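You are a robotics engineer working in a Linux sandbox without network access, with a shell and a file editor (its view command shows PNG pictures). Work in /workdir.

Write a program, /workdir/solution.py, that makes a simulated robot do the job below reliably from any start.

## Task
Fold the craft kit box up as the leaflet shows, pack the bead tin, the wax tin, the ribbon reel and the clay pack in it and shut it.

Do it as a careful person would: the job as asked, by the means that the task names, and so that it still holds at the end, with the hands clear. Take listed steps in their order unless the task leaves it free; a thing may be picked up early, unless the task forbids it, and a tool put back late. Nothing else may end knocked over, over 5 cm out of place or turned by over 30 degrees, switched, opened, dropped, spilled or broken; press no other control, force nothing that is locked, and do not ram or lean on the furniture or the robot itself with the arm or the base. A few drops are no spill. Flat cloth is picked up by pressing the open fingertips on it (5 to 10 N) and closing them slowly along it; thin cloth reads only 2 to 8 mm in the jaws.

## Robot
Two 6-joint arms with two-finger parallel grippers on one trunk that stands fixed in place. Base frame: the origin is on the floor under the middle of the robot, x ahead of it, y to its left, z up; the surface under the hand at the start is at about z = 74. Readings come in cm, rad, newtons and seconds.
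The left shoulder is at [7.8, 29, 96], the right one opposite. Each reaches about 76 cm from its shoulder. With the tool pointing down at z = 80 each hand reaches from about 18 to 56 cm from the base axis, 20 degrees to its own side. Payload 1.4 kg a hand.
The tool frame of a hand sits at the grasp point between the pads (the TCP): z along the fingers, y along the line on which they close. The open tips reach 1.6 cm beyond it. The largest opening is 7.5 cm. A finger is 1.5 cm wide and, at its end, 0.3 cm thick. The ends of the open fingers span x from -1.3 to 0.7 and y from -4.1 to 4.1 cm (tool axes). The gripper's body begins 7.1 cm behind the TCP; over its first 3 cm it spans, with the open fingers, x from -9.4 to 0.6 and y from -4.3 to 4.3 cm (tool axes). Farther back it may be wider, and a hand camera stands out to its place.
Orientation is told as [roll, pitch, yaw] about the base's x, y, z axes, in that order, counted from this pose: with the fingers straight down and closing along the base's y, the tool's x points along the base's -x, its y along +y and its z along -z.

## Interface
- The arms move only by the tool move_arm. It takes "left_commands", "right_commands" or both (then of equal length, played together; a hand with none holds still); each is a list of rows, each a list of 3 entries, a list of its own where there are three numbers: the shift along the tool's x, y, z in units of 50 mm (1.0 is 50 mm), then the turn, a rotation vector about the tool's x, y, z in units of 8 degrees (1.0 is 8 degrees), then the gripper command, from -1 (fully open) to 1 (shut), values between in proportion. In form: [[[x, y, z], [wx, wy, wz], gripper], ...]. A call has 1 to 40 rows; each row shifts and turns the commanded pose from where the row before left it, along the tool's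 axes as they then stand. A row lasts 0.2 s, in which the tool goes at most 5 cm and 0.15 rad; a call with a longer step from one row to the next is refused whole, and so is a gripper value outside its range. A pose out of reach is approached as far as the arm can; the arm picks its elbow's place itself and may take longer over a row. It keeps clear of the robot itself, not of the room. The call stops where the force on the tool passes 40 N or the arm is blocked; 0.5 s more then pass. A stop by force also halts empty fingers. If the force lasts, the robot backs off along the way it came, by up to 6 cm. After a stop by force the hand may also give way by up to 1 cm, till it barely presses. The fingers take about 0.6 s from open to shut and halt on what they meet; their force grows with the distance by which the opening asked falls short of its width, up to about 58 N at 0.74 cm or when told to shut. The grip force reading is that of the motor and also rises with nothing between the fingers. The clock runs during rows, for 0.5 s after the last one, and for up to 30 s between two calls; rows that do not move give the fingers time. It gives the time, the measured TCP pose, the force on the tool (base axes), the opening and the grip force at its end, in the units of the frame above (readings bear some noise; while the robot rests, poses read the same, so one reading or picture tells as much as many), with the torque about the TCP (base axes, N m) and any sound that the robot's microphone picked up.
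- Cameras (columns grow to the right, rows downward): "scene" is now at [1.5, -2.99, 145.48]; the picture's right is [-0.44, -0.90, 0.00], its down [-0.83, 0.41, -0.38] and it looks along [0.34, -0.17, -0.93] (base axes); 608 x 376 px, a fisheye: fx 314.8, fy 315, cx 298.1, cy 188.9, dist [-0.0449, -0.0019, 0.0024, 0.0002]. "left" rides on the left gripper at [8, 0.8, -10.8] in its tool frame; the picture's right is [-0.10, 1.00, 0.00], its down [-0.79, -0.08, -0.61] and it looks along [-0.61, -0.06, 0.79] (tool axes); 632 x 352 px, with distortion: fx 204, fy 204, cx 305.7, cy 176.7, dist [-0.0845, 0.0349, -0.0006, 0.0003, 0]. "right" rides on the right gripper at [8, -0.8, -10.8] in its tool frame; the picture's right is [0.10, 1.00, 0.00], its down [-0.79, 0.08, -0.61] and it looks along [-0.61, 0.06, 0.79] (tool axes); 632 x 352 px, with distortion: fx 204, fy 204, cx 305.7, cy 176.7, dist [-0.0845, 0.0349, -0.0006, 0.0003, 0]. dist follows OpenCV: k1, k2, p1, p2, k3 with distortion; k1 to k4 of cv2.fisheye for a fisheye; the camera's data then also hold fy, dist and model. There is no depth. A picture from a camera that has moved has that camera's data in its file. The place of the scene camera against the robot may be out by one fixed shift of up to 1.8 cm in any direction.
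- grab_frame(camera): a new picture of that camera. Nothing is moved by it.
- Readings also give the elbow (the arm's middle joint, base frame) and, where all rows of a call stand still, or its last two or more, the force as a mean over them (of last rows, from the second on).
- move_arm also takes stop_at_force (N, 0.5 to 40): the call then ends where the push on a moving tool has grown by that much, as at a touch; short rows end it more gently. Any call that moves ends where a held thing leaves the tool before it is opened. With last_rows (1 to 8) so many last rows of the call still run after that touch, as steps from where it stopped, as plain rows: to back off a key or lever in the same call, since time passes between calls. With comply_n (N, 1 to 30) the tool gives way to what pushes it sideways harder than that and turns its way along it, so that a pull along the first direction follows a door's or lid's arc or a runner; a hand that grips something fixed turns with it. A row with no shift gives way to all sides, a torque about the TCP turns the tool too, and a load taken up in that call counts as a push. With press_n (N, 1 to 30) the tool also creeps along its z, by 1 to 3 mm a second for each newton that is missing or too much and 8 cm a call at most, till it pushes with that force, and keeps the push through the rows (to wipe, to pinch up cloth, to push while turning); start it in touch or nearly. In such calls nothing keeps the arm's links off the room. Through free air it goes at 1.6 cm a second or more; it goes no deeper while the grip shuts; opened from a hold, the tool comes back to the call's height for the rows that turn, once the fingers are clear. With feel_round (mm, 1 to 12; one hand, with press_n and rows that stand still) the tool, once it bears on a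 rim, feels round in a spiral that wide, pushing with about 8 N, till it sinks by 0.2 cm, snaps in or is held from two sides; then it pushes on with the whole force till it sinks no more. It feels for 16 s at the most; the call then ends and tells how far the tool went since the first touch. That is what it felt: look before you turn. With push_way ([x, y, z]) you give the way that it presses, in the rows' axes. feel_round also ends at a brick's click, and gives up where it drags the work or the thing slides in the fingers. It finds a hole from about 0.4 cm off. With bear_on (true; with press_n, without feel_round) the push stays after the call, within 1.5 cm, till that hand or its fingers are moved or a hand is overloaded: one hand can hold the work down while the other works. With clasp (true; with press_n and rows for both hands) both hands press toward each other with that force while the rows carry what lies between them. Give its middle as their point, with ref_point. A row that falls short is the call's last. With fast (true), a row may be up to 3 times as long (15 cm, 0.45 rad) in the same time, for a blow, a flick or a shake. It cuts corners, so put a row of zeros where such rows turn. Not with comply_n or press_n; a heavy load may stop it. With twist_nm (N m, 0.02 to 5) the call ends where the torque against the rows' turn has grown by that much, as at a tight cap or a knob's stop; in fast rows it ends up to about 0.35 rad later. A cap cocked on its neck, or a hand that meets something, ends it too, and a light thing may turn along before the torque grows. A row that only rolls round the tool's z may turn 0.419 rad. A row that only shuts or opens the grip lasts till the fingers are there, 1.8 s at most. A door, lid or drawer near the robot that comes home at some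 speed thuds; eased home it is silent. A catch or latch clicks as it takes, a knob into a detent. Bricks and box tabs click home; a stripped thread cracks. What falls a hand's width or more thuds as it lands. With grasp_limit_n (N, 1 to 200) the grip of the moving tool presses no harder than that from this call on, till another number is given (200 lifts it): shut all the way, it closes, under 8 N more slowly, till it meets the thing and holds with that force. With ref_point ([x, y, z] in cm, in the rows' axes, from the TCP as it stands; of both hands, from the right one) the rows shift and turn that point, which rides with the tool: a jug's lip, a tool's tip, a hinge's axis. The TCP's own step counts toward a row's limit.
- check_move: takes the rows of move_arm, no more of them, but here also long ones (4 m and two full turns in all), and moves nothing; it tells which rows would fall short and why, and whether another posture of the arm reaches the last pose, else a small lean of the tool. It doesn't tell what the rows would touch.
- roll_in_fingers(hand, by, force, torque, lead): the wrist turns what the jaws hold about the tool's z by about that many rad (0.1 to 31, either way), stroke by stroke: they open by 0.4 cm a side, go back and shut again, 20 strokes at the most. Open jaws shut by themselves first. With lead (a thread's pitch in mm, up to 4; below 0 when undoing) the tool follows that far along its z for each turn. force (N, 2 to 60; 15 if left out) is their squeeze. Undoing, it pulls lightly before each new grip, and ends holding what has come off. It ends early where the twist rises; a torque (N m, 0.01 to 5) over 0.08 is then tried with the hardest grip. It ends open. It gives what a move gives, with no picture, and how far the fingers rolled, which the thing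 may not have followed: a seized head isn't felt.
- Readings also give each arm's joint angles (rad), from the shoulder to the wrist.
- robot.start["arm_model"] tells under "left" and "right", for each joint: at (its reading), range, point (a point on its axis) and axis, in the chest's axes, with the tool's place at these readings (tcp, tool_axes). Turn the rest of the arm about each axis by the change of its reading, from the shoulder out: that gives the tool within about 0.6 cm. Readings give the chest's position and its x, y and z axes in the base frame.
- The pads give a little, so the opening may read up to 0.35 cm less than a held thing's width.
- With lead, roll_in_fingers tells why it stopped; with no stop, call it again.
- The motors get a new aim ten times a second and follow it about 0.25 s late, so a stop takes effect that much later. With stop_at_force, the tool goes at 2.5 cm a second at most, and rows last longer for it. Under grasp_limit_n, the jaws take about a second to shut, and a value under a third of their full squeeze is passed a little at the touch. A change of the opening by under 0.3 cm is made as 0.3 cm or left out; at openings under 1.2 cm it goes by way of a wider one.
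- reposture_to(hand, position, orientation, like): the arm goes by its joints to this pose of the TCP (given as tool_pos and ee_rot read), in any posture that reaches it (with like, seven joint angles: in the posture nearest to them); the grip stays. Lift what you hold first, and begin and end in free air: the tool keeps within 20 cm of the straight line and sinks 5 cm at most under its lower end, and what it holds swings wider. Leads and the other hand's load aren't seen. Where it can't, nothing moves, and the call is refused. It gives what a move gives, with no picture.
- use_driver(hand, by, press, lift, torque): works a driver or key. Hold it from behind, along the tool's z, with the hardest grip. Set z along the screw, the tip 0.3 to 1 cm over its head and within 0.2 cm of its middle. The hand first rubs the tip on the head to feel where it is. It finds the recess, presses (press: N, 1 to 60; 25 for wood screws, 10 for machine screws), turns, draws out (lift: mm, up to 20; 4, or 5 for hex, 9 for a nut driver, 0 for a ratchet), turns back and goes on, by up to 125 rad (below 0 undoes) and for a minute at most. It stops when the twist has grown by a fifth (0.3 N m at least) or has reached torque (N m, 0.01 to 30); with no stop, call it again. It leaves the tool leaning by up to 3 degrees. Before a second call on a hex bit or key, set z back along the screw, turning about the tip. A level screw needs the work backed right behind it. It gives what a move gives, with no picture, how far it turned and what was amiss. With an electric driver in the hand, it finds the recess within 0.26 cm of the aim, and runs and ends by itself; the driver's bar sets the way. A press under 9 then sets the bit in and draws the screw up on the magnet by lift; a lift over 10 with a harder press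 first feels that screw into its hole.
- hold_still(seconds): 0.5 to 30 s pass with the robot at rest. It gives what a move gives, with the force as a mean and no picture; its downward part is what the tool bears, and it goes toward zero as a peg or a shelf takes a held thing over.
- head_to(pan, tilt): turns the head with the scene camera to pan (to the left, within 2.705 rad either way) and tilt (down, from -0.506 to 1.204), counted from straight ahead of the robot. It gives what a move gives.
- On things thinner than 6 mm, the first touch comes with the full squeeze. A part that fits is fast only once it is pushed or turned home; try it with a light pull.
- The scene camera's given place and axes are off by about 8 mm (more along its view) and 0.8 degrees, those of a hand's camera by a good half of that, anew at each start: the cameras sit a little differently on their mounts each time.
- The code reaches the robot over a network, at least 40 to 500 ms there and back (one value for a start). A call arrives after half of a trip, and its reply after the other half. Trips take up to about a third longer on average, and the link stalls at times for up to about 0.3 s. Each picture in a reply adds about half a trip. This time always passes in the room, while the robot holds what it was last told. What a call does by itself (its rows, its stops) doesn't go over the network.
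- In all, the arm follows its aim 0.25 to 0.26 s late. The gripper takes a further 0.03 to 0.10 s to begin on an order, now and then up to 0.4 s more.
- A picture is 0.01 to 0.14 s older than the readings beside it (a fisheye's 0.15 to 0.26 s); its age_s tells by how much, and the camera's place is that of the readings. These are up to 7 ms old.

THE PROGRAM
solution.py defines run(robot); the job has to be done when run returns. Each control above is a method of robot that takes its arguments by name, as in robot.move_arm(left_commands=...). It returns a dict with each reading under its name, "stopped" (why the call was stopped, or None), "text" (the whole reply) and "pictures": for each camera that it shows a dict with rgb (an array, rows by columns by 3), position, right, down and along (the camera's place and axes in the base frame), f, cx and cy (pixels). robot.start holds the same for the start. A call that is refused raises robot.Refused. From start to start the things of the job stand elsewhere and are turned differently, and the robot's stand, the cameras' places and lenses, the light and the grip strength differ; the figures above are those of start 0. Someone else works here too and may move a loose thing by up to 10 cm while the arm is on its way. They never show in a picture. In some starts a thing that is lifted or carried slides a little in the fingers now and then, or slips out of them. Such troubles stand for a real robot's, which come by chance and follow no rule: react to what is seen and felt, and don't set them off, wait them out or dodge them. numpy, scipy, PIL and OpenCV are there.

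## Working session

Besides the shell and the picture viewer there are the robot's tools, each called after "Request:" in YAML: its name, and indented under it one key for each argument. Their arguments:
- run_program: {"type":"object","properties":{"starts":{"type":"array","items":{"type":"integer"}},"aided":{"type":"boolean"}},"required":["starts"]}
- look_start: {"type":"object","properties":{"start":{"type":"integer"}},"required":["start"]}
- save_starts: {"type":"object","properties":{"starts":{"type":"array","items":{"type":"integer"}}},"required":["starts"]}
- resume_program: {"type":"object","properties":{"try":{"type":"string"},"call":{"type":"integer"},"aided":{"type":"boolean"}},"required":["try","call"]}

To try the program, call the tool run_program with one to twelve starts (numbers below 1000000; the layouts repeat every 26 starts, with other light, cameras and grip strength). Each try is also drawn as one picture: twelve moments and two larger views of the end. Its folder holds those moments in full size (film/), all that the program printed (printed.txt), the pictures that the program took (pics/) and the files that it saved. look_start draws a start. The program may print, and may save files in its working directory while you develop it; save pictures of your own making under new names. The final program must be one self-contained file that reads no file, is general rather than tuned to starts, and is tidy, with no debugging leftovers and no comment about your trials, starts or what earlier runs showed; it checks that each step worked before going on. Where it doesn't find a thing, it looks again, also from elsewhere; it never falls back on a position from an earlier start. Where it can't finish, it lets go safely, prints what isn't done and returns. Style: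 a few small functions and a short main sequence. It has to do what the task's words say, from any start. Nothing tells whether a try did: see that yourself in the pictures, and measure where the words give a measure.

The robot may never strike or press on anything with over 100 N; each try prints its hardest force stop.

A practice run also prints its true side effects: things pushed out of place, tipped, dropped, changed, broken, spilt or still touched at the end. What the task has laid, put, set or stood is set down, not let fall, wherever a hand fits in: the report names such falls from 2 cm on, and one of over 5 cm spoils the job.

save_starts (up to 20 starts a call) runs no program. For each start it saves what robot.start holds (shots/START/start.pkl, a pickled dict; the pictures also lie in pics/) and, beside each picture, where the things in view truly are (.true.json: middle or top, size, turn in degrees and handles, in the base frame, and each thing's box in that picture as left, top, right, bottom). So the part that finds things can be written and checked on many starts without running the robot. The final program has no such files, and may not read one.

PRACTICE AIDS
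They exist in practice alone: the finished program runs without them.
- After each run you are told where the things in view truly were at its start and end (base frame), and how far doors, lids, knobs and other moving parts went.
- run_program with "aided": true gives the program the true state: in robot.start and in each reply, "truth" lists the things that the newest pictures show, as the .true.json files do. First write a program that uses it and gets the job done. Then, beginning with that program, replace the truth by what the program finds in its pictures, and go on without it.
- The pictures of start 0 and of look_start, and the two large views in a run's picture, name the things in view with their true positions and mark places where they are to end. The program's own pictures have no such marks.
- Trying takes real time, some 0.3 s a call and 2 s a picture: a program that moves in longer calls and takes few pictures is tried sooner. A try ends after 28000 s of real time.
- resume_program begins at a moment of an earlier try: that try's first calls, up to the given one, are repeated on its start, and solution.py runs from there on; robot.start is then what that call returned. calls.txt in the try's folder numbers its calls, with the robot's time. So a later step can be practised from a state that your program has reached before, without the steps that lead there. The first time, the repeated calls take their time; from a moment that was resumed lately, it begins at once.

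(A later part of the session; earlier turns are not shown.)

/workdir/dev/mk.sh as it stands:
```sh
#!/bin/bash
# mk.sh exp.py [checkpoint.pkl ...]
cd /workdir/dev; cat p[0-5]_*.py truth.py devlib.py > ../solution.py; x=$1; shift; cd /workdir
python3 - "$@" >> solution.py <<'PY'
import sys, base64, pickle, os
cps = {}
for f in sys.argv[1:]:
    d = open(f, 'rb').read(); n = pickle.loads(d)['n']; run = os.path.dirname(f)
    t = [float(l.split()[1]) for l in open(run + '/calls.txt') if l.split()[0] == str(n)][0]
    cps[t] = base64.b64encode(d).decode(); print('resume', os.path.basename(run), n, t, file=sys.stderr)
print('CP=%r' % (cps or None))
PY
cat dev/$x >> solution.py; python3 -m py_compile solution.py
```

```bash
cd /workdir; bash dev/mk.sh x3.py; wc -l solution.py; cat dev/p1_motion.py
```

```text
2008 solution.py
"""Folds the craft kit box as its leaflet shows, packs the four supplies in it and shuts it."""
from collections import Counter, namedtuple
from contextlib import suppress
from functools import lru_cache
from itertools import product

import cv2
import numpy as np
from scipy.optimize import least_squares
from scipy.spatial import ConvexHull
from scipy.spatial.transform import Rotation

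TABLE = 74.0
DOWN = np.diag([-1.0, 1.0, -1.0])
TIP = np.array([-0.3, 0.0, 1.6])
WRIST = np.array([-4.4, 0.0, -16.63])
UPPER, FORE, LINK, BEND = 26.4, 25.225, 7.4, 0.2402
LOW = np.array([-2.5, -1.5, 0.45, -1.53, 0.05, -2.05])
HIGH = np.array([2.5, 2.03, 3.0, 1.53, 3.09, 2.05])
STIFFNESS = np.array([80.0, 80, 80, 10, 10, 10])
PLAY = np.radians([0.25, 1.15, 0.95, 0.9, 0.6, 0.9])
LEAD = 11.5
MOUNT = 17.5, 88.0
OPEN = 7.5
Z = np.array([0.0, 0.0, 1.0])

# A point of the tool (off) is to be at a place (at), turned as R, with this opening, pushing with this force.
Way = namedtuple('Way', 'at R off width force')


class Failed(Exception):
    """A step could not be done."""


class Halted(Exception):
    """A move was stopped, or a hand did not get to where it should."""


class Slipped(Halted):
    """A move was stopped because the jaws lost what they bore on."""


# ---------------------------------------------------------------- the arms

def vec(*a):
    return np.array(a, float)


def unit(v):
    return v / (np.linalg.norm(v, axis=-1, keepdims=True) + 1e-9)


def turn(axis, degrees):
    """Rotation matrices about x (0), y (1) or z (2)."""
    a = np.radians(degrees)
    i, j = (axis + 1) % 3, (axis + 2) % 3
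    R = np.zeros(np.shape(a) + (3, 3))
    R[..., axis, axis] = 1
    R[..., i, i] = R[..., j, j] = np.cos(a)
    R[..., j, i], R[..., i, j] = np.sin(a), -np.sin(a)
    return R


def apply(R, v):
    return np.einsum('...ij,...j->...i', R, v)


def inverse(side, p, R):
    """Joint angles for TCP poses; side is 1 for the left arm and -1 for the right one."""
    w = p + apply(R, WRIST) - vec(6, 30 * side, 96)
    heading = np.arctan2(w[..., 1], w[..., 0])
    M = turn(2, -np.degrees(heading)) @ R @ DOWN
    pitch = np.arctan2(M[..., 0, 2], M[..., 2, 2])
    r = np.hypot(w[..., 0], w[..., 1]) - 2 + LINK * np.sin(pitch)
    z = w[..., 2] + LINK * np.cos(pitch)
    c = (r * r + z * z - UPPER ** 2 - FORE ** 2) / (2 * UPPER * FORE)
    elbow = np.arccos(np.clip(c, -1, 1))
    q2 = np.arctan2(r, z) - np.arctan2(FORE * np.sin(elbow), UPPER + FORE * np.cos(elbow))
    q3 = elbow + BEND - np.maximum(c - 1, 0)
    return np.stack([-side * heading, q2, q3, np.pi + pitch - q2 - q3,
                     np.pi / 2 - side * np.arcsin(np.clip(M[..., 1, 2], -1, 1)),
                     side * np.arctan2(M[..., 1, 0], M[..., 1, 1])], -1)


def forward(side, q):
    """TCP place and axes, and a point and the axis of each joint."""
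    d = np.degrees(q)
    H = turn(2, -side * d[..., 0])
    A = H @ turn(1, d[..., 1])
    B = A @ turn(1, d[..., 2] - np.degrees(BEND))
    C = H @ turn(1, d[..., 1:4].sum(-1) - 180)
    R = C @ turn(0, side * (d[..., 4] - 90)) @ turn(2, side * d[..., 5]) @ DOWN
    shoulder = vec(6, 30 * side, 96) + 2 * H[..., 0]
    elbow = shoulder + UPPER * A[..., 2]
    knuckle = elbow + FORE * B[..., 2]
    wrist = knuckle - LINK * C[..., 2]
    points = np.stack([shoulder - 2 * H[..., 0], shoulder, elbow, knuckle, wrist, wrist], -2)
    axes = np.stack([-side * H[..., 2], H[..., 1], H[..., 1], H[..., 1], side * C[..., 0], -side * R[..., 2]], -2)
    return wrist - apply(R, WRIST), R, points, axes


def loaded(side, at, R, off, force):
    """Joint angles of a pose, and the angles to aim at so that the soft arm pushes with a force there."""
    q = inverse(side, at - apply(R, off), R)
    _, _, points, axes = forward(side, q)
    torque = np.einsum('...ij,...j->...i', np.cross(axes, (at[..., None, :] - points) / 100), force)
    return q, q + torque / STIFFNESS


def slack(q):
    """How far the joints are from their ends, in rad."""
    return np.minimum(q - LOW, HIGH - q).min(-1)


def between(a, b, step, n=1):
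    """Ways from a to b, a row apart."""
    spin = Rotation.from_matrix(a.R.T @ b.R).as_rotvec()
    span = max(np.linalg.norm(b.at - a.at), np.linalg.norm(spin) * 14, np.linalg.norm(b.force - a.force) / 4)
    n = max(n, int(np.ceil(span / step)))
    mix = lambda x, y, t: x + (y - x) * t
    return [Way(mix(a.at, b.at, t), a.R @ Rotation.from_rotvec(spin * t).as_matrix(), mix(a.off, b.off, t),
                a.width if b.width is None else mix(a.width, b.width, t), mix(a.force, b.force, t)) for t in np.arange(1, n + 1) / n]


class Arm:
    """Turns wanted poses into rows, making up for the softness, the friction and the errors of the joints."""

    def __init__(self, rig, name):
        self.rig, self.name, self.side = rig, name, 1 if name == 'left' else -1
        self.offsets, self.shift, self.failures = np.zeros(6), np.zeros(3), []
        self.home = Way(vec(29, 28 * self.side, TABLE + 24), DOWN, TIP, OPEN, np.zeros(3))
        self.adopt(self.width())

    def read(self, what):
        return np.array(self.rig.reply[f'{self.name}_{what}'], float)

    def width(self):
        return float(self.read('gripper_width'))

    def reading(self):
        return self.read('tool_pos'), Rotation.from_euler('xyz', self.read('ee_rot')).as_matrix() @ DOWN

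    def joints(self):
        return inverse(self.side, *self.reading()) + self.offsets

    def pose(self):
        p, R = forward(self.side, self.joints())[:2]
        return p + self.shift, R

    def point(self, off=TIP):
        p, R = self.pose()
        return p + R @ off

    def miss(self):
        return self.way.at - self.point(self.way.off)

    def balls(self):
        """The arm's balls where it is and where it is aimed."""
        return arm_balls(self.side, np.array([self.joints(), inverse(self.side, *self.aim) + self.offsets]), self.width()) + self.shift

    def solve(self, way):
        return inverse(self.side, way.at - self.shift - way.R @ way.off, way.R)

    def distrust(self, q):
        """The cost of runs of joint angles that come near to postures in which work has failed."""
        return sum(10 * np.exp(-np.sum((q - failure)[..., 1:] ** 2, -1) / 0.06).max(-1) for failure in self.failures)

    def adopt(self, width):
        """Takes the pose that the arm has for the one that is wanted."""
        self.aim, self.q, self.play = self.reading(), self.joints(), np.zeros(6)
        self.way = Way(self.point(), self.pose()[1], TIP, width, np.zeros(3))

    def anchor(self):
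        """Makes the commanded pose a known one again."""
        before = self.aim, self.q, self.play, self.way
        self.adopt(self.way.width)
        try:
            self.rig.call('reposture_to', hand=self.name, position=self.read('tool_pos').tolist(), orientation=self.read('ee_rot').tolist())
        except self.rig.robot.Refused:
            self.aim, self.q, self.play, self.way = before

    def here(self, goal):
        """The present way, told for the same point of the tool as the goal."""
        return self.way._replace(at=self.way.at + self.way.R @ (goal.off - self.way.off), off=goal.off)

    def rows(self, goal, step, n=1):
        rows = []
        for way in between(self.here(goal), goal, step, n):
            q, aim = loaded(self.side, way.at - self.shift, way.R, way.off, way.force)
            aim = q + (aim - q) * LEAD / max(LEAD, np.linalg.norm(np.diff(forward(self.side, np.array([q, aim]))[0], axis=0)))
            self.play = np.clip(self.play + (q - self.q) / 0.008, -1, 1)
            self.q, self.way = q, way
            rows += self.reach(*forward(self.side, np.clip(aim + PLAY * self.play - self.offsets, LOW, HIGH))[:2], way.width)
        return rows

    def reach(self, p, R, width):
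        p0, R0 = self.aim
        spin = Rotation.from_matrix(R0.T @ R).as_rotvec()
        n = int(max(np.linalg.norm(p - p0) / 4.9, np.linalg.norm(spin) / 0.147)) + 1
        self.aim = p, R
        return [[((R0 @ Rotation.from_rotvec(spin * i / n).as_matrix()).T @ (p - p0) / n / 5).tolist(),
                 (spin / n / np.radians(8)).tolist(), float(np.clip(1 - 2 * width / OPEN, -1, 1))] for i in range(n)]

    def go(self, *ways, **options):
        self.rig.play({self: ways}, **options)

    def insist(self, most=12):
        """Pushes harder till the tool is at its place."""
        _, _, points, axes = forward(self.side, self.q)
        J = np.cross(axes, (self.way.at - points) / 100)
        for _ in range(3):
            if np.linalg.norm(self.miss()) > 0.5:
                force = self.way.force + np.linalg.solve(100 * J.T @ (J / STIFFNESS[:, None]) + 0.1 * np.eye(3), self.miss())
                self.go(self.way._replace(force=force * min(1, most / np.linalg.norm(force))))

    def descend(self, goal):
        """Goes down to a way, making up for what the hand is off sideways a little above it."""
        start = self.here(goal).at
        self.go(goal._replace(at=goal.at + (start - goal.at) * 2.6 / (start - goal.at)[2], force=np.zeros(3)), step=1.3)
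        self.go(goal._replace(at=goal.at + self.miss() * (1, 1, 0)))

    def grip(self, width, limit=200, still=1):
        self.go(self.way._replace(width=width), step=9, still=still, grasp_limit_n=limit)


class Rig:
    def __init__(self, robot):
        self.robot, self.reply, self.clicks = robot, robot.start, 0
        self.arms = self.left, self.right = Arm(self, 'left'), Arm(self, 'right')

    def call(self, control, **arguments):
        self.reply = getattr(self.robot, control)(**arguments)
        self.clicks += self.reply['text'].lower().count('click')
        return self.reply

    def other(self, arm):
        return self.right if arm is self.left else self.left

    def play(self, moves, step=1.0, still=0, **options):
        """Plays the arms' lists of ways side by side, way for way."""
        rows = {arm: [] for arm in moves}
        rest = lambda part, n: [[[0, 0, 0], [0, 0, 0], part[-1][2]]] * n
        for ways in zip(*moves.values()):
            n = max(len(between(arm.here(way), way, step)) for arm, way in zip(moves, ways))
            for arm, way in zip(moves, ways):
                rows[arm] += arm.rows(way, step, n)
            length = max(map(len, rows.values()))
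            for part in rows.values():
                part += rest(part, length - len(part))
        for i in range(0, length + still, 40):
            commands = {arm.name + '_commands': (part + rest(part, still))[i:i + 40] for arm, part in rows.items()}
            reply = self.call('move_arm', **commands, **options)
            if reply['stopped'] or 'out of reach' in reply['text']:
                for arm in moves:
                    arm.adopt(arm.way.width)
                why = reply['stopped'] or 'a pose is out of reach'
                raise Slipped(why) if 'left the tool' in why else Halted(why)
        if any(np.linalg.norm(arm.miss()) > 4.2 for arm in moves):
            raise Halted('a hand has strayed')

    def picture(self, camera):
        return self.robot.grab_frame(camera=camera)['pictures'][camera]
```

Request:
run_program:
  starts: [1,11,14,17,18,19,20,23,4,24,25,0]
  aided: true

```text
start 1: the program ran to its end; ended at 1215 s after 537 calls; force stops 0; side effects: none; picture: runs/063_start1/film.png
truly, at the start (base frame, cm): craft kit box middle [33.3, 11.1, 74.1], turned -47.0 degrees; bead tin middle [58.0, -7.2, 75.3], turned 36.0 degrees; craft kit box inside top [33.4, 11.2, 74.3], turned -47.0 degrees; wax tin middle [65.7, -1.6, 75.3], turned 36.0 degrees; ribbon reel middle [52.3, 0.5, 75.3], turned 36.0 degrees; clay pack middle [60.0, 6.2, 75.3], turned 36.0 degrees; craft kit box left side middle [25.7, 19.2, 74.1], turned to 0.0 degrees (shut 90.0, open 0.0); craft kit box front wall middle [25.9, 4.2, 74.1], turned to -0.0 degrees (shut 90.0, open 0.0); craft kit box back wall middle [40.6, 18.0, 74.1], turned to -0.0 degrees (shut 90.0, open 0.0); craft kit box wall top middle [23.9, 2.4, 74.1],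 turned to -0.0 degrees (shut 90.0, open 0.0); craft kit box left front ear middle [18.2, 12.2, 74.1], turned to -0.0 degrees (shut 90.0, open 0.0); craft kit box left back ear middle [33.1, 26.0, 74.1], turned to 0.0 degrees (shut 90.0, open 0.0); craft kit box right side middle [40.8, 3.0, 74.1], turned to 0.0 degrees (shut 90.0, open 0.0); craft kit box inner wall middle [21.9, 0.5, 74.1], turned to -0.0 degrees (shut 90.0, open 0.0); craft kit box right front ear middle [33.3, -4.0, 74.1], turned to -0.0 degrees (shut 90.0, open 0.0); craft kit box right back ear middle [48.1, 9.8, 74.1], turned to 0.0 degrees (shut 90.0, open 0.0)
truly, at the end (base frame, cm): craft kit box inside top [30.8, 1.9, 74.3], turned -13.0 degrees; craft kit box back wall middle [32.5, 9.3, 76.6], turned to 87.4 degrees (shut 90.0, open 0.0); craft kit box wall top middle [29.1, -5.5, 79.0], turned to 88.9 degrees (shut 90.0, open 0.0); craft kit box front wall middle [29.0, -5.8, 76.6], turned to 89.4 degrees (shut 90.0, open 0.0); craft kit box lid flap middle [29.3, -4.7, 76.9], turned to 86.8 degrees (shut 90.0, open 0.0); craft kit box lid middle [30.9, 2.4, 78.9], turned to 92.8 degrees (shut 90.0, open 0.0); craft kit box left lid wing middle [23.0, 3.9, 77.1], turned to 95.3 degrees (shut 90.0, open 0.0); craft kit box left side middle [22.3, 3.6, 76.6], turned to 89.7 degrees (shut 90.0, open 0.0); box folding leaflet middle [19.6, 59.0, 87.3], turned -47.0 degrees; craft kit box right side middle [39.2, -0.3, 76.6], turned to 89.7 degrees (shut 90.0, open 0.0)
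truly, parts that move: craft kit box left side turns from 90 (shut) to 0 (open) degrees: 0 at the start, 0 to 145.9 on the way, 89.7 at the end; craft kit box front wall turns from 90 (shut) to 0 (open) degrees: -0 at the start, -0 to 91 on the way, 89.4 at the end; craft kit box back wall turns from 90 (shut) to 0 (open) degrees: -0 at the start, -0.6 to 90.5 on the way, 87.4 at the end; craft kit box wall top turns from 90 (shut) to 0 (open) degrees: -0 at the start, -0 to 92.9 on the way, 88.9 at the end; craft kit box left front ear turns from 90 (shut) to 0 (open) degrees: -0 at the start, -22.3 to 170.3 on the way, 89.6 at the end; craft kit box left back ear turns from 90 (shut) to 0 (open) degrees: 0 at the start, -22.3 to 170.8 on the way, 90 at the end; craft kit box right side turns from 90 (shut) to 0 (open) degrees: 0 at the start, 0 to 142.8 on the way, 89.7 at the end; craft kit box inner wall turns from 90 (shut) to 0 (open) degrees: -0 at the start, -0 to 104.9 on the way, 90.2 at the end

start 11: the program ran to its end; ended at 1224 s after 580 calls; force stops 0; side effects: none; picture: runs/063_start11/film.png
truly, at the start (base frame, cm): craft kit box middle [35.8, 20.2, 74.1], turned -103.0 degrees; bead tin middle [32.3, -17.2, 75.3], turned 3.0 degrees; craft kit box inside top [35.9, 20.2, 74.3], turned -103.0 degrees; wax tin middle [41.9, -16.6, 75.3], turned 3.0 degrees; ribbon reel middle [31.8, -7.6, 75.3], turned 3.0 degrees; clay pack middle [41.4, -7.0, 75.3], turned 3.0 degrees; supplies tray middle [36.9, -12.1, 74.5], turned 3.0 degrees; craft kit box right side middle [33.3, 9.4, 74.1], turned to 0.0 degrees (shut 90.0, open 0.0); craft kit box right front ear middle [23.3, 11.7, 74.1], turned to -0.0 degrees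 (shut 90.0, open 0.0); craft kit box front wall middle [25.9, 22.4, 74.1], turned to -0.0 degrees (shut 90.0, open 0.0); craft kit box wall top middle [23.2, 23.0, 74.1], turned to -0.0 degrees (shut 90.0, open 0.0); craft kit box inner wall middle [20.6, 23.6, 74.1], turned to 0.0 degrees (shut 90.0, open 0.0); craft kit box right back ear middle [43.1, 7.3, 74.1], turned to 0.0 degrees (shut 90.0, open 0.0); craft kit box back wall middle [45.6, 18.0, 74.1], turned to -0.0 degrees (shut 90.0, open 0.0); craft kit box left side middle [38.2, 31.0, 74.1], turned to 0.0 degrees (shut 90.0, open 0.0); craft kit box left front ear middle [28.2, 33.2, 74.1], turned to -0.0 degrees (shut 90.0, open 0.0)
truly, at the end (base frame, cm): craft kit box middle [36.5, 11.0, 74.1], turned -167.0 degrees; craft kit box inside top [36.6, 10.8, 74.3], turned -167.0 degrees; craft kit box wall top middle [34.9, 18.2, 79.0], turned to 89.0 degrees (shut 90.0, open 0.0); craft kit box front wall middle [34.8, 18.5, 76.6], turned to 89.4 degrees (shut 90.0, open 0.0); craft kit box inner wall middle [35.0, 17.8, 76.6], turned to 90.2 degrees (shut 90.0, open 0.0); craft kit box lid flap middle [35.1, 17.4, 76.4], turned to 85.0 degrees (shut 90.0, open 0.0); craft kit box lid middle [36.7, 10.3, 78.7], turned to 94.6 degrees (shut 90.0, open 0.0); craft kit box right side middle [28.1, 9.1, 76.6], turned to 89.7 degrees (shut 90.0, open 0.0); craft kit box right lid wing middle [28.8, 8.8, 76.8], turned to 94.9 degrees (shut 90.0, open 0.0); supplies tray middle [36.9, -12.2, 74.5], turned 3.0 degrees; craft kit box left side middle [45.0, 12.9, 76.6], turned to 90.0 degrees (shut 90.0, open 0.0); craft kit box right back ear middle [32.3, 2.5, 76.6], turned to 89.4 degrees (shut 90.0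, open 0.0); craft kit box back wall middle [38.2, 3.4, 76.6], turned to 87.5 degrees (shut 90.0, open 0.0)
truly, parts that move: craft kit box right side turns from 90 (shut) to 0 (open) degrees: 0 at the start, 0 to 144.2 on the way, 89.7 at the end; craft kit box right front ear turns from 90 (shut) to 0 (open) degrees: -0 at the start, -18.4 to 165.4 on the way, 89.6 at the end; craft kit box front wall turns from 90 (shut) to 0 (open) degrees: -0 at the start, -1.1 to 90.7 on the way, 89.4 at the end; craft kit box wall top turns from 90 (shut) to 0 (open) degrees: -0 at the start, -0 to 91.7 on the way, 89 at the end; craft kit box inner wall turns from 90 (shut) to 0 (open) degrees: 0 at the start, 0 to 104.3 on the way, 90.2 at the end; craft kit box right back ear turns from 90 (shut) to 0 (open) degrees: 0 at the start, -18.4 to 168.4 on the way, 89.4 at the end; craft kit box back wall turns from 90 (shut) to 0 (open) degrees: -0 at the start, -0.8 to 90.5 on the way, 87.5 at the end; craft kit box left side turns from 90 (shut) to 0 (open) degrees: 0 at the start, 0 to 144.8 on the way, 90 at the end

start 14: the program ran to its end; ended at 1689 s after 640 calls; force stops 2, the hardest at 44 N; side effects: none; picture: runs/063_start14/film.png
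truly, at the start (base frame, cm): craft kit box middle [34.9, 7.7, 74.1], turned -21.0 degrees; bead tin middle [60.6, 5.2, 75.3], turned -122.0 degrees; craft kit box inside top [34.9, 7.8, 74.3], turned -21.0 degrees; wax tin middle [55.5, -2.9, 75.3], turned -122.0 degrees; ribbon reel middle [68.7, 0.1, 75.3], turned -122.0 degrees; clay pack middle [63.6, -8.0, 75.3], turned -122.0 degrees; craft kit box inner wall middle [29.4, -6.8, 74.1], turned to -0.0 degrees (shut 90.0, open 0.0); craft kit box wall top middle [30.3, -4.3, 74.1], turned to -0.0 degrees (shut 90.0, open 0.0); craft kit box front wall middle [31.3, -1.8, 74.1], turned to -0.0 degrees (shut 90.0, open 0.0); craft kit box right front ear middle [41.6, -5.8, 74.1], turned to -0.0 degrees (shut 90.0, open 0.0); craft kit box left side middle [24.5, 11.6, 74.1], turned to 0.0 degrees (shut 90.0, open 0.0); craft kit box left back ear middle [28.1, 20.9, 74.1], turned to 0.0 degrees (shut 90.0, open 0.0); craft kit box back wall middle [38.4, 17.1, 74.1], turned to -0.0 degrees (shut 90.0, open 0.0); craft kit box left front ear middle [20.9, 2.0, 74.1], turned to -0.0 degrees (shut 90.0, open 0.0); craft kit box left lid wing middle [32.5, 29.9, 74.1], turned to 0.0 degrees (shut 90.0, open 0.0); craft kit box lid middle [41.8, 26.0, 74.1], turned to 0.0 degrees (shut 90.0, open 0.0)
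truly, at the end (base frame, cm): craft kit box wall top middle [33.3, 25.7, 79.0], turned to 90.1 degrees (shut 90.0, open 0.0); craft kit box front wall middle [33.3, 26.1, 76.6], turned to 89.4 degrees (shut 90.0, open 0.0); craft kit box lid middle [33.2, 17.7, 78.8], turned to 93.9 degrees (shut 90.0, open 0.0); craft kit box lid flap middle [33.3, 24.9, 76.7], turned to 85.8 degrees (shut 90.0, open 0.0); craft kit box inner wall middle [33.3, 25.4, 76.6], turned to 89.0 degrees (shut 90.0, open 0.0); craft kit box right lid wing middle [25.0, 18.1, 76.9], turned to 92.2 degrees (shut 90.0, open 0.0); craft kit box right side middle [24.5, 18.5, 76.6], turned to 89.7 degrees (shut 90.0, open 0.0); craft kit box left side middle [41.8, 18.2, 76.6], turned to 89.7 degrees (shut 90.0, open 0.0); craft kit box back wall middle [33.0, 10.6, 76.6], turned to 87.5 degrees (shut 90.0, open 0.0); box folding leaflet middle [15.2, 59.5, 87.3], turned -42.0 degrees
truly, parts that move: craft kit box inner wall turns from 90 (shut) to 0 (open) degrees: -0 at the start, -0 to 106.3 on the way, 89 at the end; craft kit box wall top turns from 90 (shut) to 0 (open) degrees: -0 at the start, -0.1 to 97.6 on the way, 90.1 at the end; craft kit box front wall turns from 90 (shut) to 0 (open) degrees: -0 at the start, -0 to 90.7 on the way, 89.4 at the end; craft kit box right front ear turns from 90 (shut) to 0 (open) degrees: -0 at the start, -16.4 to 157.4 on the way, 89.6 at the end; craft kit box left side turns from 90 (shut) to 0 (open) degrees: 0 at the start, 0 to 145.2 on the way, 89.7 at the end; craft kit box left back ear turns from 90 (shut) to 0 (open) degrees: 0 at the start, -21.4 to 170.7 on the way, 90.6 at the end; craft kit box back wall turns from 90 (shut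) to 0 (open) degrees: -0 at the start, -0.5 to 90.5 on the way, 87.5 at the end; craft kit box left front ear turns from 90 (shut) to 0 (open) degrees: -0 at the start, -21.4 to 167.3 on the way, 89.6 at the end

start 17: the program ran to its end; ended at 1565 s after 624 calls; force stops 1, the hardest at 40 N; side effects: kit ribbon was dropped, not set down; ribbon reel was let fall 7 cm into its place; picture: runs/063_start17/film.png
truly, at the start (base frame, cm): craft kit box middle [40.3, 11.7, 74.1], turned -82.0 degrees; bead tin middle [51.0, -32.5, 75.3], turned 83.0 degrees; craft kit box inside top [40.4, 11.8, 74.3], turned -82.0 degrees; wax tin middle [52.2, -23.0, 75.3], turned 83.0 degrees; ribbon reel middle [41.5, -31.4, 75.3], turned 83.0 degrees; clay pack middle [42.7, -21.8, 75.3], turned 83.0 degrees; craft kit box wall top middle [27.6, 9.9, 74.1], turned to -0.0 degrees (shut 90.0, open 0.0); craft kit box inner wall middle [24.9, 9.5, 74.1], turned to -0.0 degrees (shut 90.0, open 0.0); craft kit box front wall middle [30.3, 10.3, 74.1], turned to -0.0 degrees (shut 90.0, open 0.0); craft kit box right front ear middle [31.8, -0.7, 74.1], turned to -0.0 degrees (shut 90.0, open 0.0); supplies tray middle [46.9, -27.2, 74.5], turned 83.0 degrees; craft kit box right side middle [41.9, 0.8, 74.1], turned to 0.0 degrees (shut 90.0, open 0.0); craft kit box left front ear middle [28.5, 21.2, 74.1], turned to -0.0 degrees (shut 90.0, open 0.0); craft kit box left side middle [38.7, 22.7, 74.1], turned to 0.0 degrees (shut 90.0, open 0.0); craft kit box back wall middle [50.2, 13.2, 74.1], turned to -0.0 degrees (shut 90.0, open 0.0); craft kit box right back ear middle [51.8, 2.3, 74.1], turned to 0.0 degrees (shut 90.0, open 0.0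)
truly, at the end (base frame, cm): craft kit box middle [37.8, 16.3, 74.1], turned -156.0 degrees; craft kit box wall top middle [34.8, 23.0, 79.0], turned to 86.5 degrees (shut 90.0, open 0.0); craft kit box lid flap middle [35.1, 22.2, 78.1], turned to 90.0 degrees (shut 90.0, open 0.0); craft kit box front wall middle [34.7, 23.3, 76.6], turned to 89.4 degrees (shut 90.0, open 0.0); craft kit box inner wall middle [35.0, 22.7, 76.6], turned to 92.6 degrees (shut 90.0, open 0.0); craft kit box lid middle [38.1, 15.6, 79.5], turned to 88.4 degrees (shut 90.0, open 0.0); craft kit box right lid wing middle [30.5, 12.7, 77.7], turned to 95.1 degrees (shut 90.0, open 0.0); craft kit box right side middle [29.9, 12.8, 76.6], turned to 91.4 degrees (shut 90.0, open 0.0); craft kit box left lid wing middle [45.4, 19.3, 77.7], turned to 88.7 degrees (shut 90.0, open 0.0); craft kit box left side middle [45.7, 19.8, 76.6], turned to 89.7 degrees (shut 90.0, open 0.0); craft kit box back wall middle [40.9, 9.1, 76.6], turned to 87.0 degrees (shut 90.0, open 0.0); supplies tray middle [46.9, -27.2, 74.5], turned 83.0 degrees
truly, parts that move: craft kit box wall top turns from 90 (shut) to 0 (open) degrees: -0 at the start, -0 to 88.1 on the way, 86.5 at the end; craft kit box inner wall turns from 90 (shut) to 0 (open) degrees: -0 at the start, -0 to 105.4 on the way, 92.6 at the end; craft kit box front wall turns from 90 (shut) to 0 (open) degrees: -0 at the start, -0 to 90.7 on the way, 89.4 at the end; craft kit box right front ear turns from 90 (shut) to 0 (open) degrees: -0 at the start, -24.2 to 161.3 on the way, 89.6 at the end; craft kit box right side turns from 90 (shut) to 0 (open) degrees: 0 at the start, 0 to 145.7 on the way, 91.4 at the end; craft kit box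 left front ear turns from 90 (shut) to 0 (open) degrees: -0 at the start, -17.3 to 162 on the way, 89.6 at the end; craft kit box left side turns from 90 (shut) to 0 (open) degrees: 0 at the start, 0 to 144.4 on the way, 89.7 at the end; craft kit box back wall turns from 90 (shut) to 0 (open) degrees: -0 at the start, -1.1 to 90.5 on the way, 87 at the end

start 18: the program ran to its end; ended at 1110 s after 539 calls; force stops 0; side effects: none; picture: runs/063_start18/film.png
truly, at the start (base frame, cm): craft kit box middle [31.8, 15.6, 74.1], turned -104.0 degrees; bead tin middle [44.9, -18.8, 75.3], turned 89.0 degrees; craft kit box inside top [32.0, 15.6, 74.3], turned -104.0 degrees; wax tin middle [45.0, -9.2, 75.3], turned 89.0 degrees; ribbon reel middle [35.3, -18.7, 75.3], turned 89.0 degrees; clay pack middle [35.4, -9.1, 75.3], turned 89.0 degrees; craft kit box right side middle [29.2, 4.8, 74.1], turned to 0.0 degrees (shut 90.0, open 0.0); craft kit box back wall middle [41.6, 13.2, 74.1], turned to -0.0 degrees (shut 90.0, open 0.0); craft kit box right back ear middle [38.9, 2.5, 74.1], turned to 0.0 degrees (shut 90.0, open 0.0); craft kit box front wall middle [22.0, 18.0, 74.1], turned to -0.0 degrees (shut 90.0, open 0.0); craft kit box right front ear middle [19.2, 7.3, 74.1], turned to -0.0 degrees (shut 90.0, open 0.0); craft kit box wall top middle [19.4, 18.7, 74.1], turned to -0.0 degrees (shut 90.0, open 0.0); craft kit box left side middle [34.5, 26.3, 74.1], turned to 0.0 degrees (shut 90.0, open 0.0); craft kit box inner wall middle [16.8, 19.3, 74.1], turned to -0.0 degrees (shut 90.0, open 0.0); craft kit box left back ear middle [44.2, 23.9, 74.1], turned to 0.0 degrees (shut 90.0, open 0.0); craft kit box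 left front ear middle [24.5, 28.8, 74.1], turned to -0.0 degrees (shut 90.0, open 0.0)
truly, at the end (base frame, cm): craft kit box middle [37.2, 13.5, 74.1], turned -177.0 degrees; craft kit box wall top middle [36.8, 20.9, 79.0], turned to 81.1 degrees (shut 90.0, open 0.0); craft kit box front wall middle [36.8, 21.2, 76.6], turned to 89.5 degrees (shut 90.0, open 0.0); craft kit box inner wall middle [36.9, 20.5, 76.7], turned to 97.9 degrees (shut 90.0, open 0.0); craft kit box lid flap middle [36.9, 20.0, 76.4], turned to 85.0 degrees (shut 90.0, open 0.0); craft kit box lid middle [37.2, 12.8, 78.7], turned to 94.7 degrees (shut 90.0, open 0.0); craft kit box right side middle [28.5, 13.1, 76.6], turned to 89.7 degrees (shut 90.0, open 0.0); craft kit box right lid wing middle [29.2, 12.7, 76.8], turned to 96.5 degrees (shut 90.0, open 0.0); supplies tray middle [40.2, -14.1, 74.5], turned 89.0 degrees; craft kit box right back ear middle [31.6, 5.9, 76.6], turned to 89.4 degrees (shut 90.0, open 0.0); craft kit box left side middle [45.9, 13.9, 76.6], turned to 89.7 degrees (shut 90.0, open 0.0); craft kit box back wall middle [37.6, 5.8, 76.6], turned to 87.5 degrees (shut 90.0, open 0.0); box folding leaflet middle [56.7, 56.9, 87.3], turned -85.0 degrees
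truly, parts that move: craft kit box right side turns from 90 (shut) to 0 (open) degrees: 0 at the start, 0 to 142.8 on the way, 89.7 at the end; craft kit box back wall turns from 90 (shut) to 0 (open) degrees: -0 at the start, -0.9 to 90.5 on the way, 87.5 at the end; craft kit box right back ear turns from 90 (shut) to 0 (open) degrees: 0 at the start, -16.2 to 171 on the way, 89.4 at the end; craft kit box front wall turns from 90 (shut) to 0 (open) degrees: -0 at the start, -0.9 to 90.8 on the way, 89.5 at the end; craft kit box right front ear turns from 90 (shut) to 0 (open) degrees: -0 at the start, -16.2 to 171.8 on the way, 89.6 at the end; craft kit box wall top turns from 90 (shut) to 0 (open) degrees: -0 at the start, -0 to 84.7 on the way, 81.1 at the end; craft kit box left side turns from 90 (shut) to 0 (open) degrees: 0 at the start, 0 to 142.8 on the way, 89.7 at the end; craft kit box inner wall turns from 90 (shut) to 0 (open) degrees: -0 at the start, -0 to 107.1 on the way, 97.9 at the end

start 19: the program ran to its end; ended at 717 s after 356 calls; force stops 1, the hardest at 41 N; side effects: kit box front is still touched; kit box inner is still touched; picture: runs/063_start19/film.png
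truly, at the start (base frame, cm): craft kit box middle [48.0, 21.5, 74.1], turned -92.0 degrees; bead tin middle [47.5, -12.5, 75.3], turned -31.0 degrees; craft kit box inside top [48.2, 21.5, 74.3], turned -92.0 degrees; wax tin middle [55.8, -17.4, 75.3], turned -31.0 degrees; ribbon reel middle [52.4, -4.2, 75.3], turned -31.0 degrees; clay pack middle [60.7, -9.1, 75.3], turned -31.0 degrees; craft kit box right front ear middle [37.3, 10.9, 74.1], turned to -0.0 degrees (shut 90.0, open 0.0); craft kit box inner wall middle [32.5, 22.2, 74.1], turned to 0.0 degrees (shut 90.0, open 0.0); craft kit box wall top middle [35.2, 22.0, 74.1], turned to -0.0 degrees (shut 90.0, open 0.0); craft kit box front wall middle [38.0, 21.9, 74.1], turned to -0.0 degrees (shut 90.0, open 0.0); craft kit box right side middle [47.6, 10.4, 74.1], turned to 0.0 degrees (shut 90.0, open 0.0); craft kit box left front ear middle [38.3, 33.0, 74.1], turned to -0.0 degrees (shut 90.0, open 0.0); craft kit box left side middle [48.5, 32.6, 74.1], turned to 0.0 degrees (shut 90.0, open 0.0); craft kit box right back ear middle [57.6, 10.0, 74.1], turned to 0.0 degrees (shut 90.0, open 0.0); craft kit box back wall middle [58.1, 21.1, 74.1], turned to -0.0 degrees (shut 90.0, open 0.0); supplies tray middle [54.1, -10.8, 74.5], turned -31.0 degrees
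truly, at the end (base frame, cm): craft kit box middle [30.1, -23.5, 90.2], turned -2.0 degrees; craft kit box inside top [30.1, -23.3, 90.3], turned -2.0 degrees; wax tin middle [55.8, -17.4, 75.3], turned -31.0 degrees; ribbon reel middle [52.4, -4.2, 75.3], turned -31.0 degrees; clay pack middle [60.7, -9.1, 75.3], turned -31.0 degrees; craft kit box inner wall middle [27.2, -27.2, 98.9], turned to 34.6 degrees (shut 90.0, open 0.0); craft kit box wall top middle [27.1, -29.8, 98.9], turned to 61.6 degrees (shut 90.0, open 0.0); craft kit box front wall middle [27.9, -30.0, 96.5], turned to 54.7 degrees (shut 90.0, open 0.0); craft kit box right front ear middle [33.8, -28.5, 98.3], turned to 85.0 degrees (shut 90.0, open 0.0); craft kit box left front ear middle [22.1, -28.2, 94.5], turned to 84.2 degrees (shut 90.0, open 0.0); craft kit box right side middle [38.1, -22.5, 94.9], turned to 81.4 degrees (shut 90.0, open 0.0); craft kit box left side middle [21.0, -22.0, 89.4], turned to 81.3 degrees (shut 90.0, open 0.0); craft kit box right back ear middle [36.9, -16.0, 90.6], turned to 87.7 degrees (shut 90.0, open 0.0); craft kit box left back ear middle [24.8, -15.6, 86.7], turned to 88.4 degrees (shut 90.0, open 0.0); craft kit box back wall middle [32.0, -15.0, 85.2], turned to 2.7 degrees (shut 90.0, open 0.0); craft kit box lid middle [33.7, -6.6, 80.9], turned to 2.8 degrees (shut 90.0, open 0.0)
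truly, parts that move: craft kit box right front ear turns from 90 (shut) to 0 (open) degrees: -0 at the start, -20.2 to 164.1 on the way, 85 at the end; craft kit box inner wall turns from 90 (shut) to 0 (open) degrees: 0 at the start, 0 to 57.9 on the way, 34.6 at the end; craft kit box wall top turns from 90 (shut) to 0 (open) degrees: -0 at the start, -0.1 to 95.1 on the way, 61.6 at the end; craft kit box front wall turns from 90 (shut) to 0 (open) degrees: -0 at the start, -0.1 to 90.7 on the way, 54.7 at the end; craft kit box right side turns from 90 (shut) to 0 (open) degrees: 0 at the start, 0 to 144.4 on the way, 81.4 at the end; craft kit box left front ear turns from 90 (shut) to 0 (open) degrees: -0 at the start, -22.5 to 159.5 on the way, 84.2 at the end; craft kit box left side turns from 90 (shut) to 0 (open) degrees: 0 at the start, 0 to 146.6 on the way, 81.3 at the end; craft kit box right back ear turns from 90 (shut) to 0 (open) degrees: 0 at the start, -20.2 to 165.3 on the way, 87.7 at the end

start 20: the program ran to its end; ended at 1385 s after 608 calls; force stops 0; side effects: kit box on the floor; kit ribbon on the floor; kit clay on the floor; picture: runs/063_start20/film.png
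truly, at the start (base frame, cm): craft kit box middle [39.7, 16.0, 74.1], turned -31.0 degrees; bead tin middle [58.8, -4.1, 75.3], turned -17.0 degrees; craft kit box inside top [39.7, 16.2, 74.3], turned -31.0 degrees; wax tin middle [68.0, -6.9, 75.3], turned -17.0 degrees; ribbon reel middle [61.6, 5.1, 75.3], turned -17.0 degrees; clay pack middle [70.8, 2.2, 75.3], turned -17.0 degrees; craft kit box left side middle [30.1, 21.7, 74.1], turned to 0.0 degrees (shut 90.0, open 0.0); craft kit box left back ear middle [35.3, 30.3, 74.1], turned to 0.0 degrees (shut 90.0, open 0.0); craft kit box back wall middle [44.8, 24.7, 74.1], turned to -0.0 degrees (shut 90.0, open 0.0); craft kit box left front ear middle [24.9, 12.9, 74.1], turned to -0.0 degrees (shut 90.0, open 0.0); craft kit box inner wall middle [31.7, 2.7, 74.1], turned to 0.0 degrees (shut 90.0, open 0.0); craft kit box front wall middle [34.5, 7.4, 74.1], turned to -0.0 degrees (shut 90.0, open 0.0); craft kit box left lid wing middle [41.3, 38.3, 74.1], turned to 0.0 degrees (shut 90.0, open 0.0); craft kit box lid middle [49.7, 32.9, 74.1], turned to 0.0 degrees (shut 90.0, open 0.0); craft kit box wall top middle [33.1, 5.0, 74.1], turned to -0.0 degrees (shut 90.0, open 0.0); craft kit box right side middle [49.2, 10.3, 74.1], turned to 0.0 degrees (shut 90.0, open 0.0)
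truly, at the end (base frame, cm): craft kit box middle [37.0, -22.4, 4.8], turned 95.0 degrees; bead tin middle [37.4, -15.3, 2.3], turned 18.0 degrees; craft kit box inside top [36.8, -22.4, 4.8], turned 95.0 degrees; wax tin middle [31.1, -29.1, 2.7], turned -91.0 degrees; ribbon reel middle [-5.9, -84.8, 2.5], turned -170.0 degrees; clay pack middle [26.5, -28.1, 2.3], turned 52.0 degrees; box folding leaflet middle [19.3, 57.7, 87.3], turned -59.0 degrees
truly, parts that move: craft kit box left side turns from 90 (shut) to 0 (open) degrees: 0 at the start, 0 to 146.8 on the way, 89.4 at the end; craft kit box left back ear turns from 90 (shut) to 0 (open) degrees: 0 at the start, -26.2 to 167.4 on the way, 89.1 at the end; craft kit box back wall turns from 90 (shut) to 0 (open) degrees: -0 at the start, -0.7 to 90.5 on the way, 82.9 at the end; craft kit box left front ear turns from 90 (shut) to 0 (open) degrees: -0 at the start, -25.9 to 170.8 on the way, 89.6 at the end; craft kit box inner wall turns from 90 (shut) to 0 (open) degrees: 0 at the start, 0 to 106.3 on the way, 88.5 at the end; craft kit box front wall turns from 90 (shut) to 0 (open) degrees: -0 at the start, -0.2 to 90.8 on the way, 89.4 at the end; craft kit box left lid wing turns from 90 (shut) to 0 (open) degrees: 0 at the start, 0 to 163.4 on the way, 89.4 at the end; craft kit box lid turns from 90 (shut) to 0 (open) degrees: 0 at the start, -1.4 to 82.3 on the way, 64.3 at the end

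start 23: the program ran to its end; ended at 771 s after 330 calls; force stops 0; side effects: none; picture: runs/063_start23/film.png
truly, at the start (base frame, cm): craft kit box middle [31.6, 20.5, 74.1], turned -103.0 degrees; bead tin middle [32.0, -12.4, 75.3], turned -74.0 degrees; craft kit box inside top [31.7, 20.5, 74.3], turned -103.0 degrees; wax tin middle [34.6, -21.7, 75.3], turned -74.0 degrees; ribbon reel middle [41.2, -9.8, 75.3], turned -74.0 degrees; clay pack middle [43.8, -19.1, 75.3], turned -74.0 degrees; craft kit box right side middle [29.1, 9.7, 74.1], turned to 0.0 degrees (shut 90.0, open 0.0); craft kit box right front ear middle [19.1, 12.0, 74.1], turned to -0.0 degrees (shut 90.0, open 0.0); craft kit box right back ear middle [38.9, 7.5, 74.1], turned to 0.0 degrees (shut 90.0, open 0.0); craft kit box front wall middle [21.8, 22.8, 74.1], turned to -0.0 degrees (shut 90.0, open 0.0); craft kit box wall top middle [19.1, 23.4, 74.1], turned to -0.0 degrees (shut 90.0, open 0.0); craft kit box back wall middle [41.4, 18.3, 74.1], turned to -0.0 degrees (shut 90.0, open 0.0); craft kit box inner wall middle [16.5, 24.0, 74.1], turned to -0.0 degrees (shut 90.0, open 0.0); craft kit box right lid wing middle [48.8, 6.3, 74.1], turned to 0.0 degrees (shut 90.0, open 0.0); craft kit box left side middle [34.0, 31.3, 74.1], turned to 0.0 degrees (shut 90.0, open 0.0); craft kit box left front ear middle [24.1, 33.6, 74.1], turned to -0.0 degrees (shut 90.0, open 0.0)
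truly, at the end (base frame, cm): craft kit box middle [32.5, 24.0, 74.2], turned -140.0 degrees; bead tin middle [32.0, -12.4, 75.3], turned -74.0 degrees; craft kit box inside top [32.7, 23.9, 74.3], turned -140.0 degrees; wax tin middle [34.6, -21.7, 75.3], turned -74.0 degrees; ribbon reel middle [41.2, -9.8, 75.3], turned -74.0 degrees; clay pack middle [43.8, -19.1, 75.3], turned -74.0 degrees; craft kit box left side middle [39.2, 29.5, 76.6], turned to 89.4 degrees (shut 90.0, open 0.0); craft kit box wall top middle [27.9, 29.7, 79.0], turned to 83.9 degrees (shut 90.0, open 0.0); craft kit box inner wall middle [28.1, 29.4, 76.7], turned to 95.2 degrees (shut 90.0, open 0.0); craft kit box front wall middle [27.6, 29.9, 76.6], turned to 89.4 degrees (shut 90.0, open 0.0); craft kit box left back ear middle [41.8, 22.2, 76.6], turned to 90.9 degrees (shut 90.0, open 0.0); craft kit box right side middle [25.8, 18.5, 76.6], turned to 88.9 degrees (shut 90.0, open 0.0); craft kit box back wall middle [39.0, 16.3, 74.2], turned to -0.0 degrees (shut 90.0, open 0.0); craft kit box right back ear middle [32.8, 14.3, 76.6], turned to 82.7 degrees (shut 90.0, open 0.0); box folding leaflet middle [54.9, 56.1, 87.3], turned -95.0 degrees; craft kit box left lid wing middle [53.0, 15.1, 74.2], turned to 1.4 degrees (shut 90.0, open 0.0)
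truly, parts that move: craft kit box right side turns from 90 (shut) to 0 (open) degrees: 0 at the start, 0 to 145.4 on the way, 88.9 at the end; craft kit box right front ear turns from 90 (shut) to 0 (open) degrees: -0 at the start, -22.3 to 163.5 on the way, 89.6 at the end; craft kit box right back ear turns from 90 (shut) to 0 (open) degrees: 0 at the start, -22.3 to 155.2 on the way, 82.7 at the end; craft kit box front wall turns from 90 (shut) to 0 (open) degrees: -0 at the start, -0 to 90.7 on the way, 89.4 at the end; craft kit box wall top turns from 90 (shut) to 0 (open) degrees: -0 at the start, -0 to 92 on the way, 83.9 at the end; craft kit box back wall turns from 90 (shut) to 0 (open) degrees: -0 at the start, -1.1 to 11.1 on the way, -0 at the end; craft kit box inner wall turns from 90 (shut) to 0 (open) degrees: -0 at the start, -0 to 103.2 on the way, 95.2 at the end; craft kit box right lid wing turns from 90 (shut) to 0 (open) degrees: 0 at the start, 0 to 0 on the way, 0 at the end

start 4: the program ran to its end; ended at 1296 s after 509 calls; force stops 1, the hardest at 40 N; side effects: none; picture: runs/063_start4/film.png
truly, at the start (base frame, cm): craft kit box middle [38.1, 19.3, 74.1], turned -90.0 degrees; bead tin middle [43.5, -5.7, 75.3], turned 161.0 degrees; craft kit box inside top [38.3, 19.3, 74.3], turned -90.0 degrees; wax tin middle [34.5, -2.5, 75.3], turned 161.0 degrees; ribbon reel middle [40.4, -14.7, 75.3], turned 161.0 degrees; clay pack middle [31.3, -11.6, 75.3], turned 161.0 degrees; supplies tray middle [37.4, -8.6, 74.5], turned 161.0 degrees; craft kit box front wall middle [28.1, 19.4, 74.1], turned to -0.0 degrees (shut 90.0, open 0.0); craft kit box wall top middle [25.3, 19.4, 74.1], turned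 to -0.0 degrees (shut 90.0, open 0.0); craft kit box right front ear middle [27.8, 8.3, 74.1], turned to -0.0 degrees (shut 90.0, open 0.0); craft kit box inner wall middle [22.6, 19.4, 74.1], turned to 0.0 degrees (shut 90.0, open 0.0); craft kit box right side middle [38.1, 8.2, 74.1], turned to 0.0 degrees (shut 90.0, open 0.0); craft kit box left front ear middle [28.0, 30.4, 74.1], turned to -0.0 degrees (shut 90.0, open 0.0); craft kit box left side middle [38.2, 30.3, 74.1], turned to 0.0 degrees (shut 90.0, open 0.0); craft kit box right back ear middle [48.1, 8.1, 74.1], turned to 0.0 degrees (shut 90.0, open 0.0); craft kit box back wall middle [48.2, 19.2, 74.1], turned to -0.0 degrees (shut 90.0, open 0.0)
truly, at the end (base frame, cm): craft kit box middle [31.5, 19.2, 74.1], turned 179.0 degrees; craft kit box wall top middle [31.5, 26.5, 79.0], turned to 86.1 degrees (shut 90.0, open 0.0); craft kit box lid middle [31.4, 18.5, 78.9], turned to 93.1 degrees (shut 90.0, open 0.0); craft kit box right front ear middle [25.8, 26.6, 76.6], turned to 89.6 degrees (shut 90.0, open 0.0); craft kit box lid flap middle [31.5, 25.7, 76.9], turned to 86.6 degrees (shut 90.0, open 0.0); craft kit box inner wall middle [31.5, 26.2, 76.6], turned to 93.1 degrees (shut 90.0, open 0.0); craft kit box front wall middle [31.5, 26.9, 76.6], turned to 89.4 degrees (shut 90.0, open 0.0); craft kit box right lid wing middle [23.4, 18.9, 77.1], turned to 93.8 degrees (shut 90.0, open 0.0); craft kit box right side middle [22.8, 19.3, 76.6], turned to 89.7 degrees (shut 90.0, open 0.0); craft kit box left side middle [40.1, 19.1, 76.6], turned to 89.7 degrees (shut 90.0, open 0.0); craft kit box right back ear middle [25.4, 11.9, 76.6], turned to 89.4 degrees (shut 90.0, open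 0.0); craft kit box back wall middle [31.4, 11.4, 76.6], turned to 87.4 degrees (shut 90.0, open 0.0); supplies tray middle [37.5, -8.7, 74.5], turned 161.0 degrees
truly, parts that move: craft kit box front wall turns from 90 (shut) to 0 (open) degrees: -0 at the start, -0 to 90.6 on the way, 89.4 at the end; craft kit box wall top turns from 90 (shut) to 0 (open) degrees: -0 at the start, -0 to 96.7 on the way, 86.1 at the end; craft kit box right front ear turns from 90 (shut) to 0 (open) degrees: -0 at the start, -24.9 to 167.7 on the way, 89.6 at the end; craft kit box inner wall turns from 90 (shut) to 0 (open) degrees: 0 at the start, 0 to 114.8 on the way, 93.1 at the end; craft kit box right side turns from 90 (shut) to 0 (open) degrees: 0 at the start, 0 to 147.7 on the way, 89.7 at the end; craft kit box left front ear turns from 90 (shut) to 0 (open) degrees: -0 at the start, -20.2 to 156 on the way, 89.6 at the end; craft kit box left side turns from 90 (shut) to 0 (open) degrees: 0 at the start, 0 to 144.2 on the way, 89.7 at the end; craft kit box right back ear turns from 90 (shut) to 0 (open) degrees: 0 at the start, -25.1 to 163 on the way, 89.4 at the end

start 24: the program ran to its end; ended at 1802 s after 703 calls; force stops 0; side effects: none; picture: runs/063_start24/film.png
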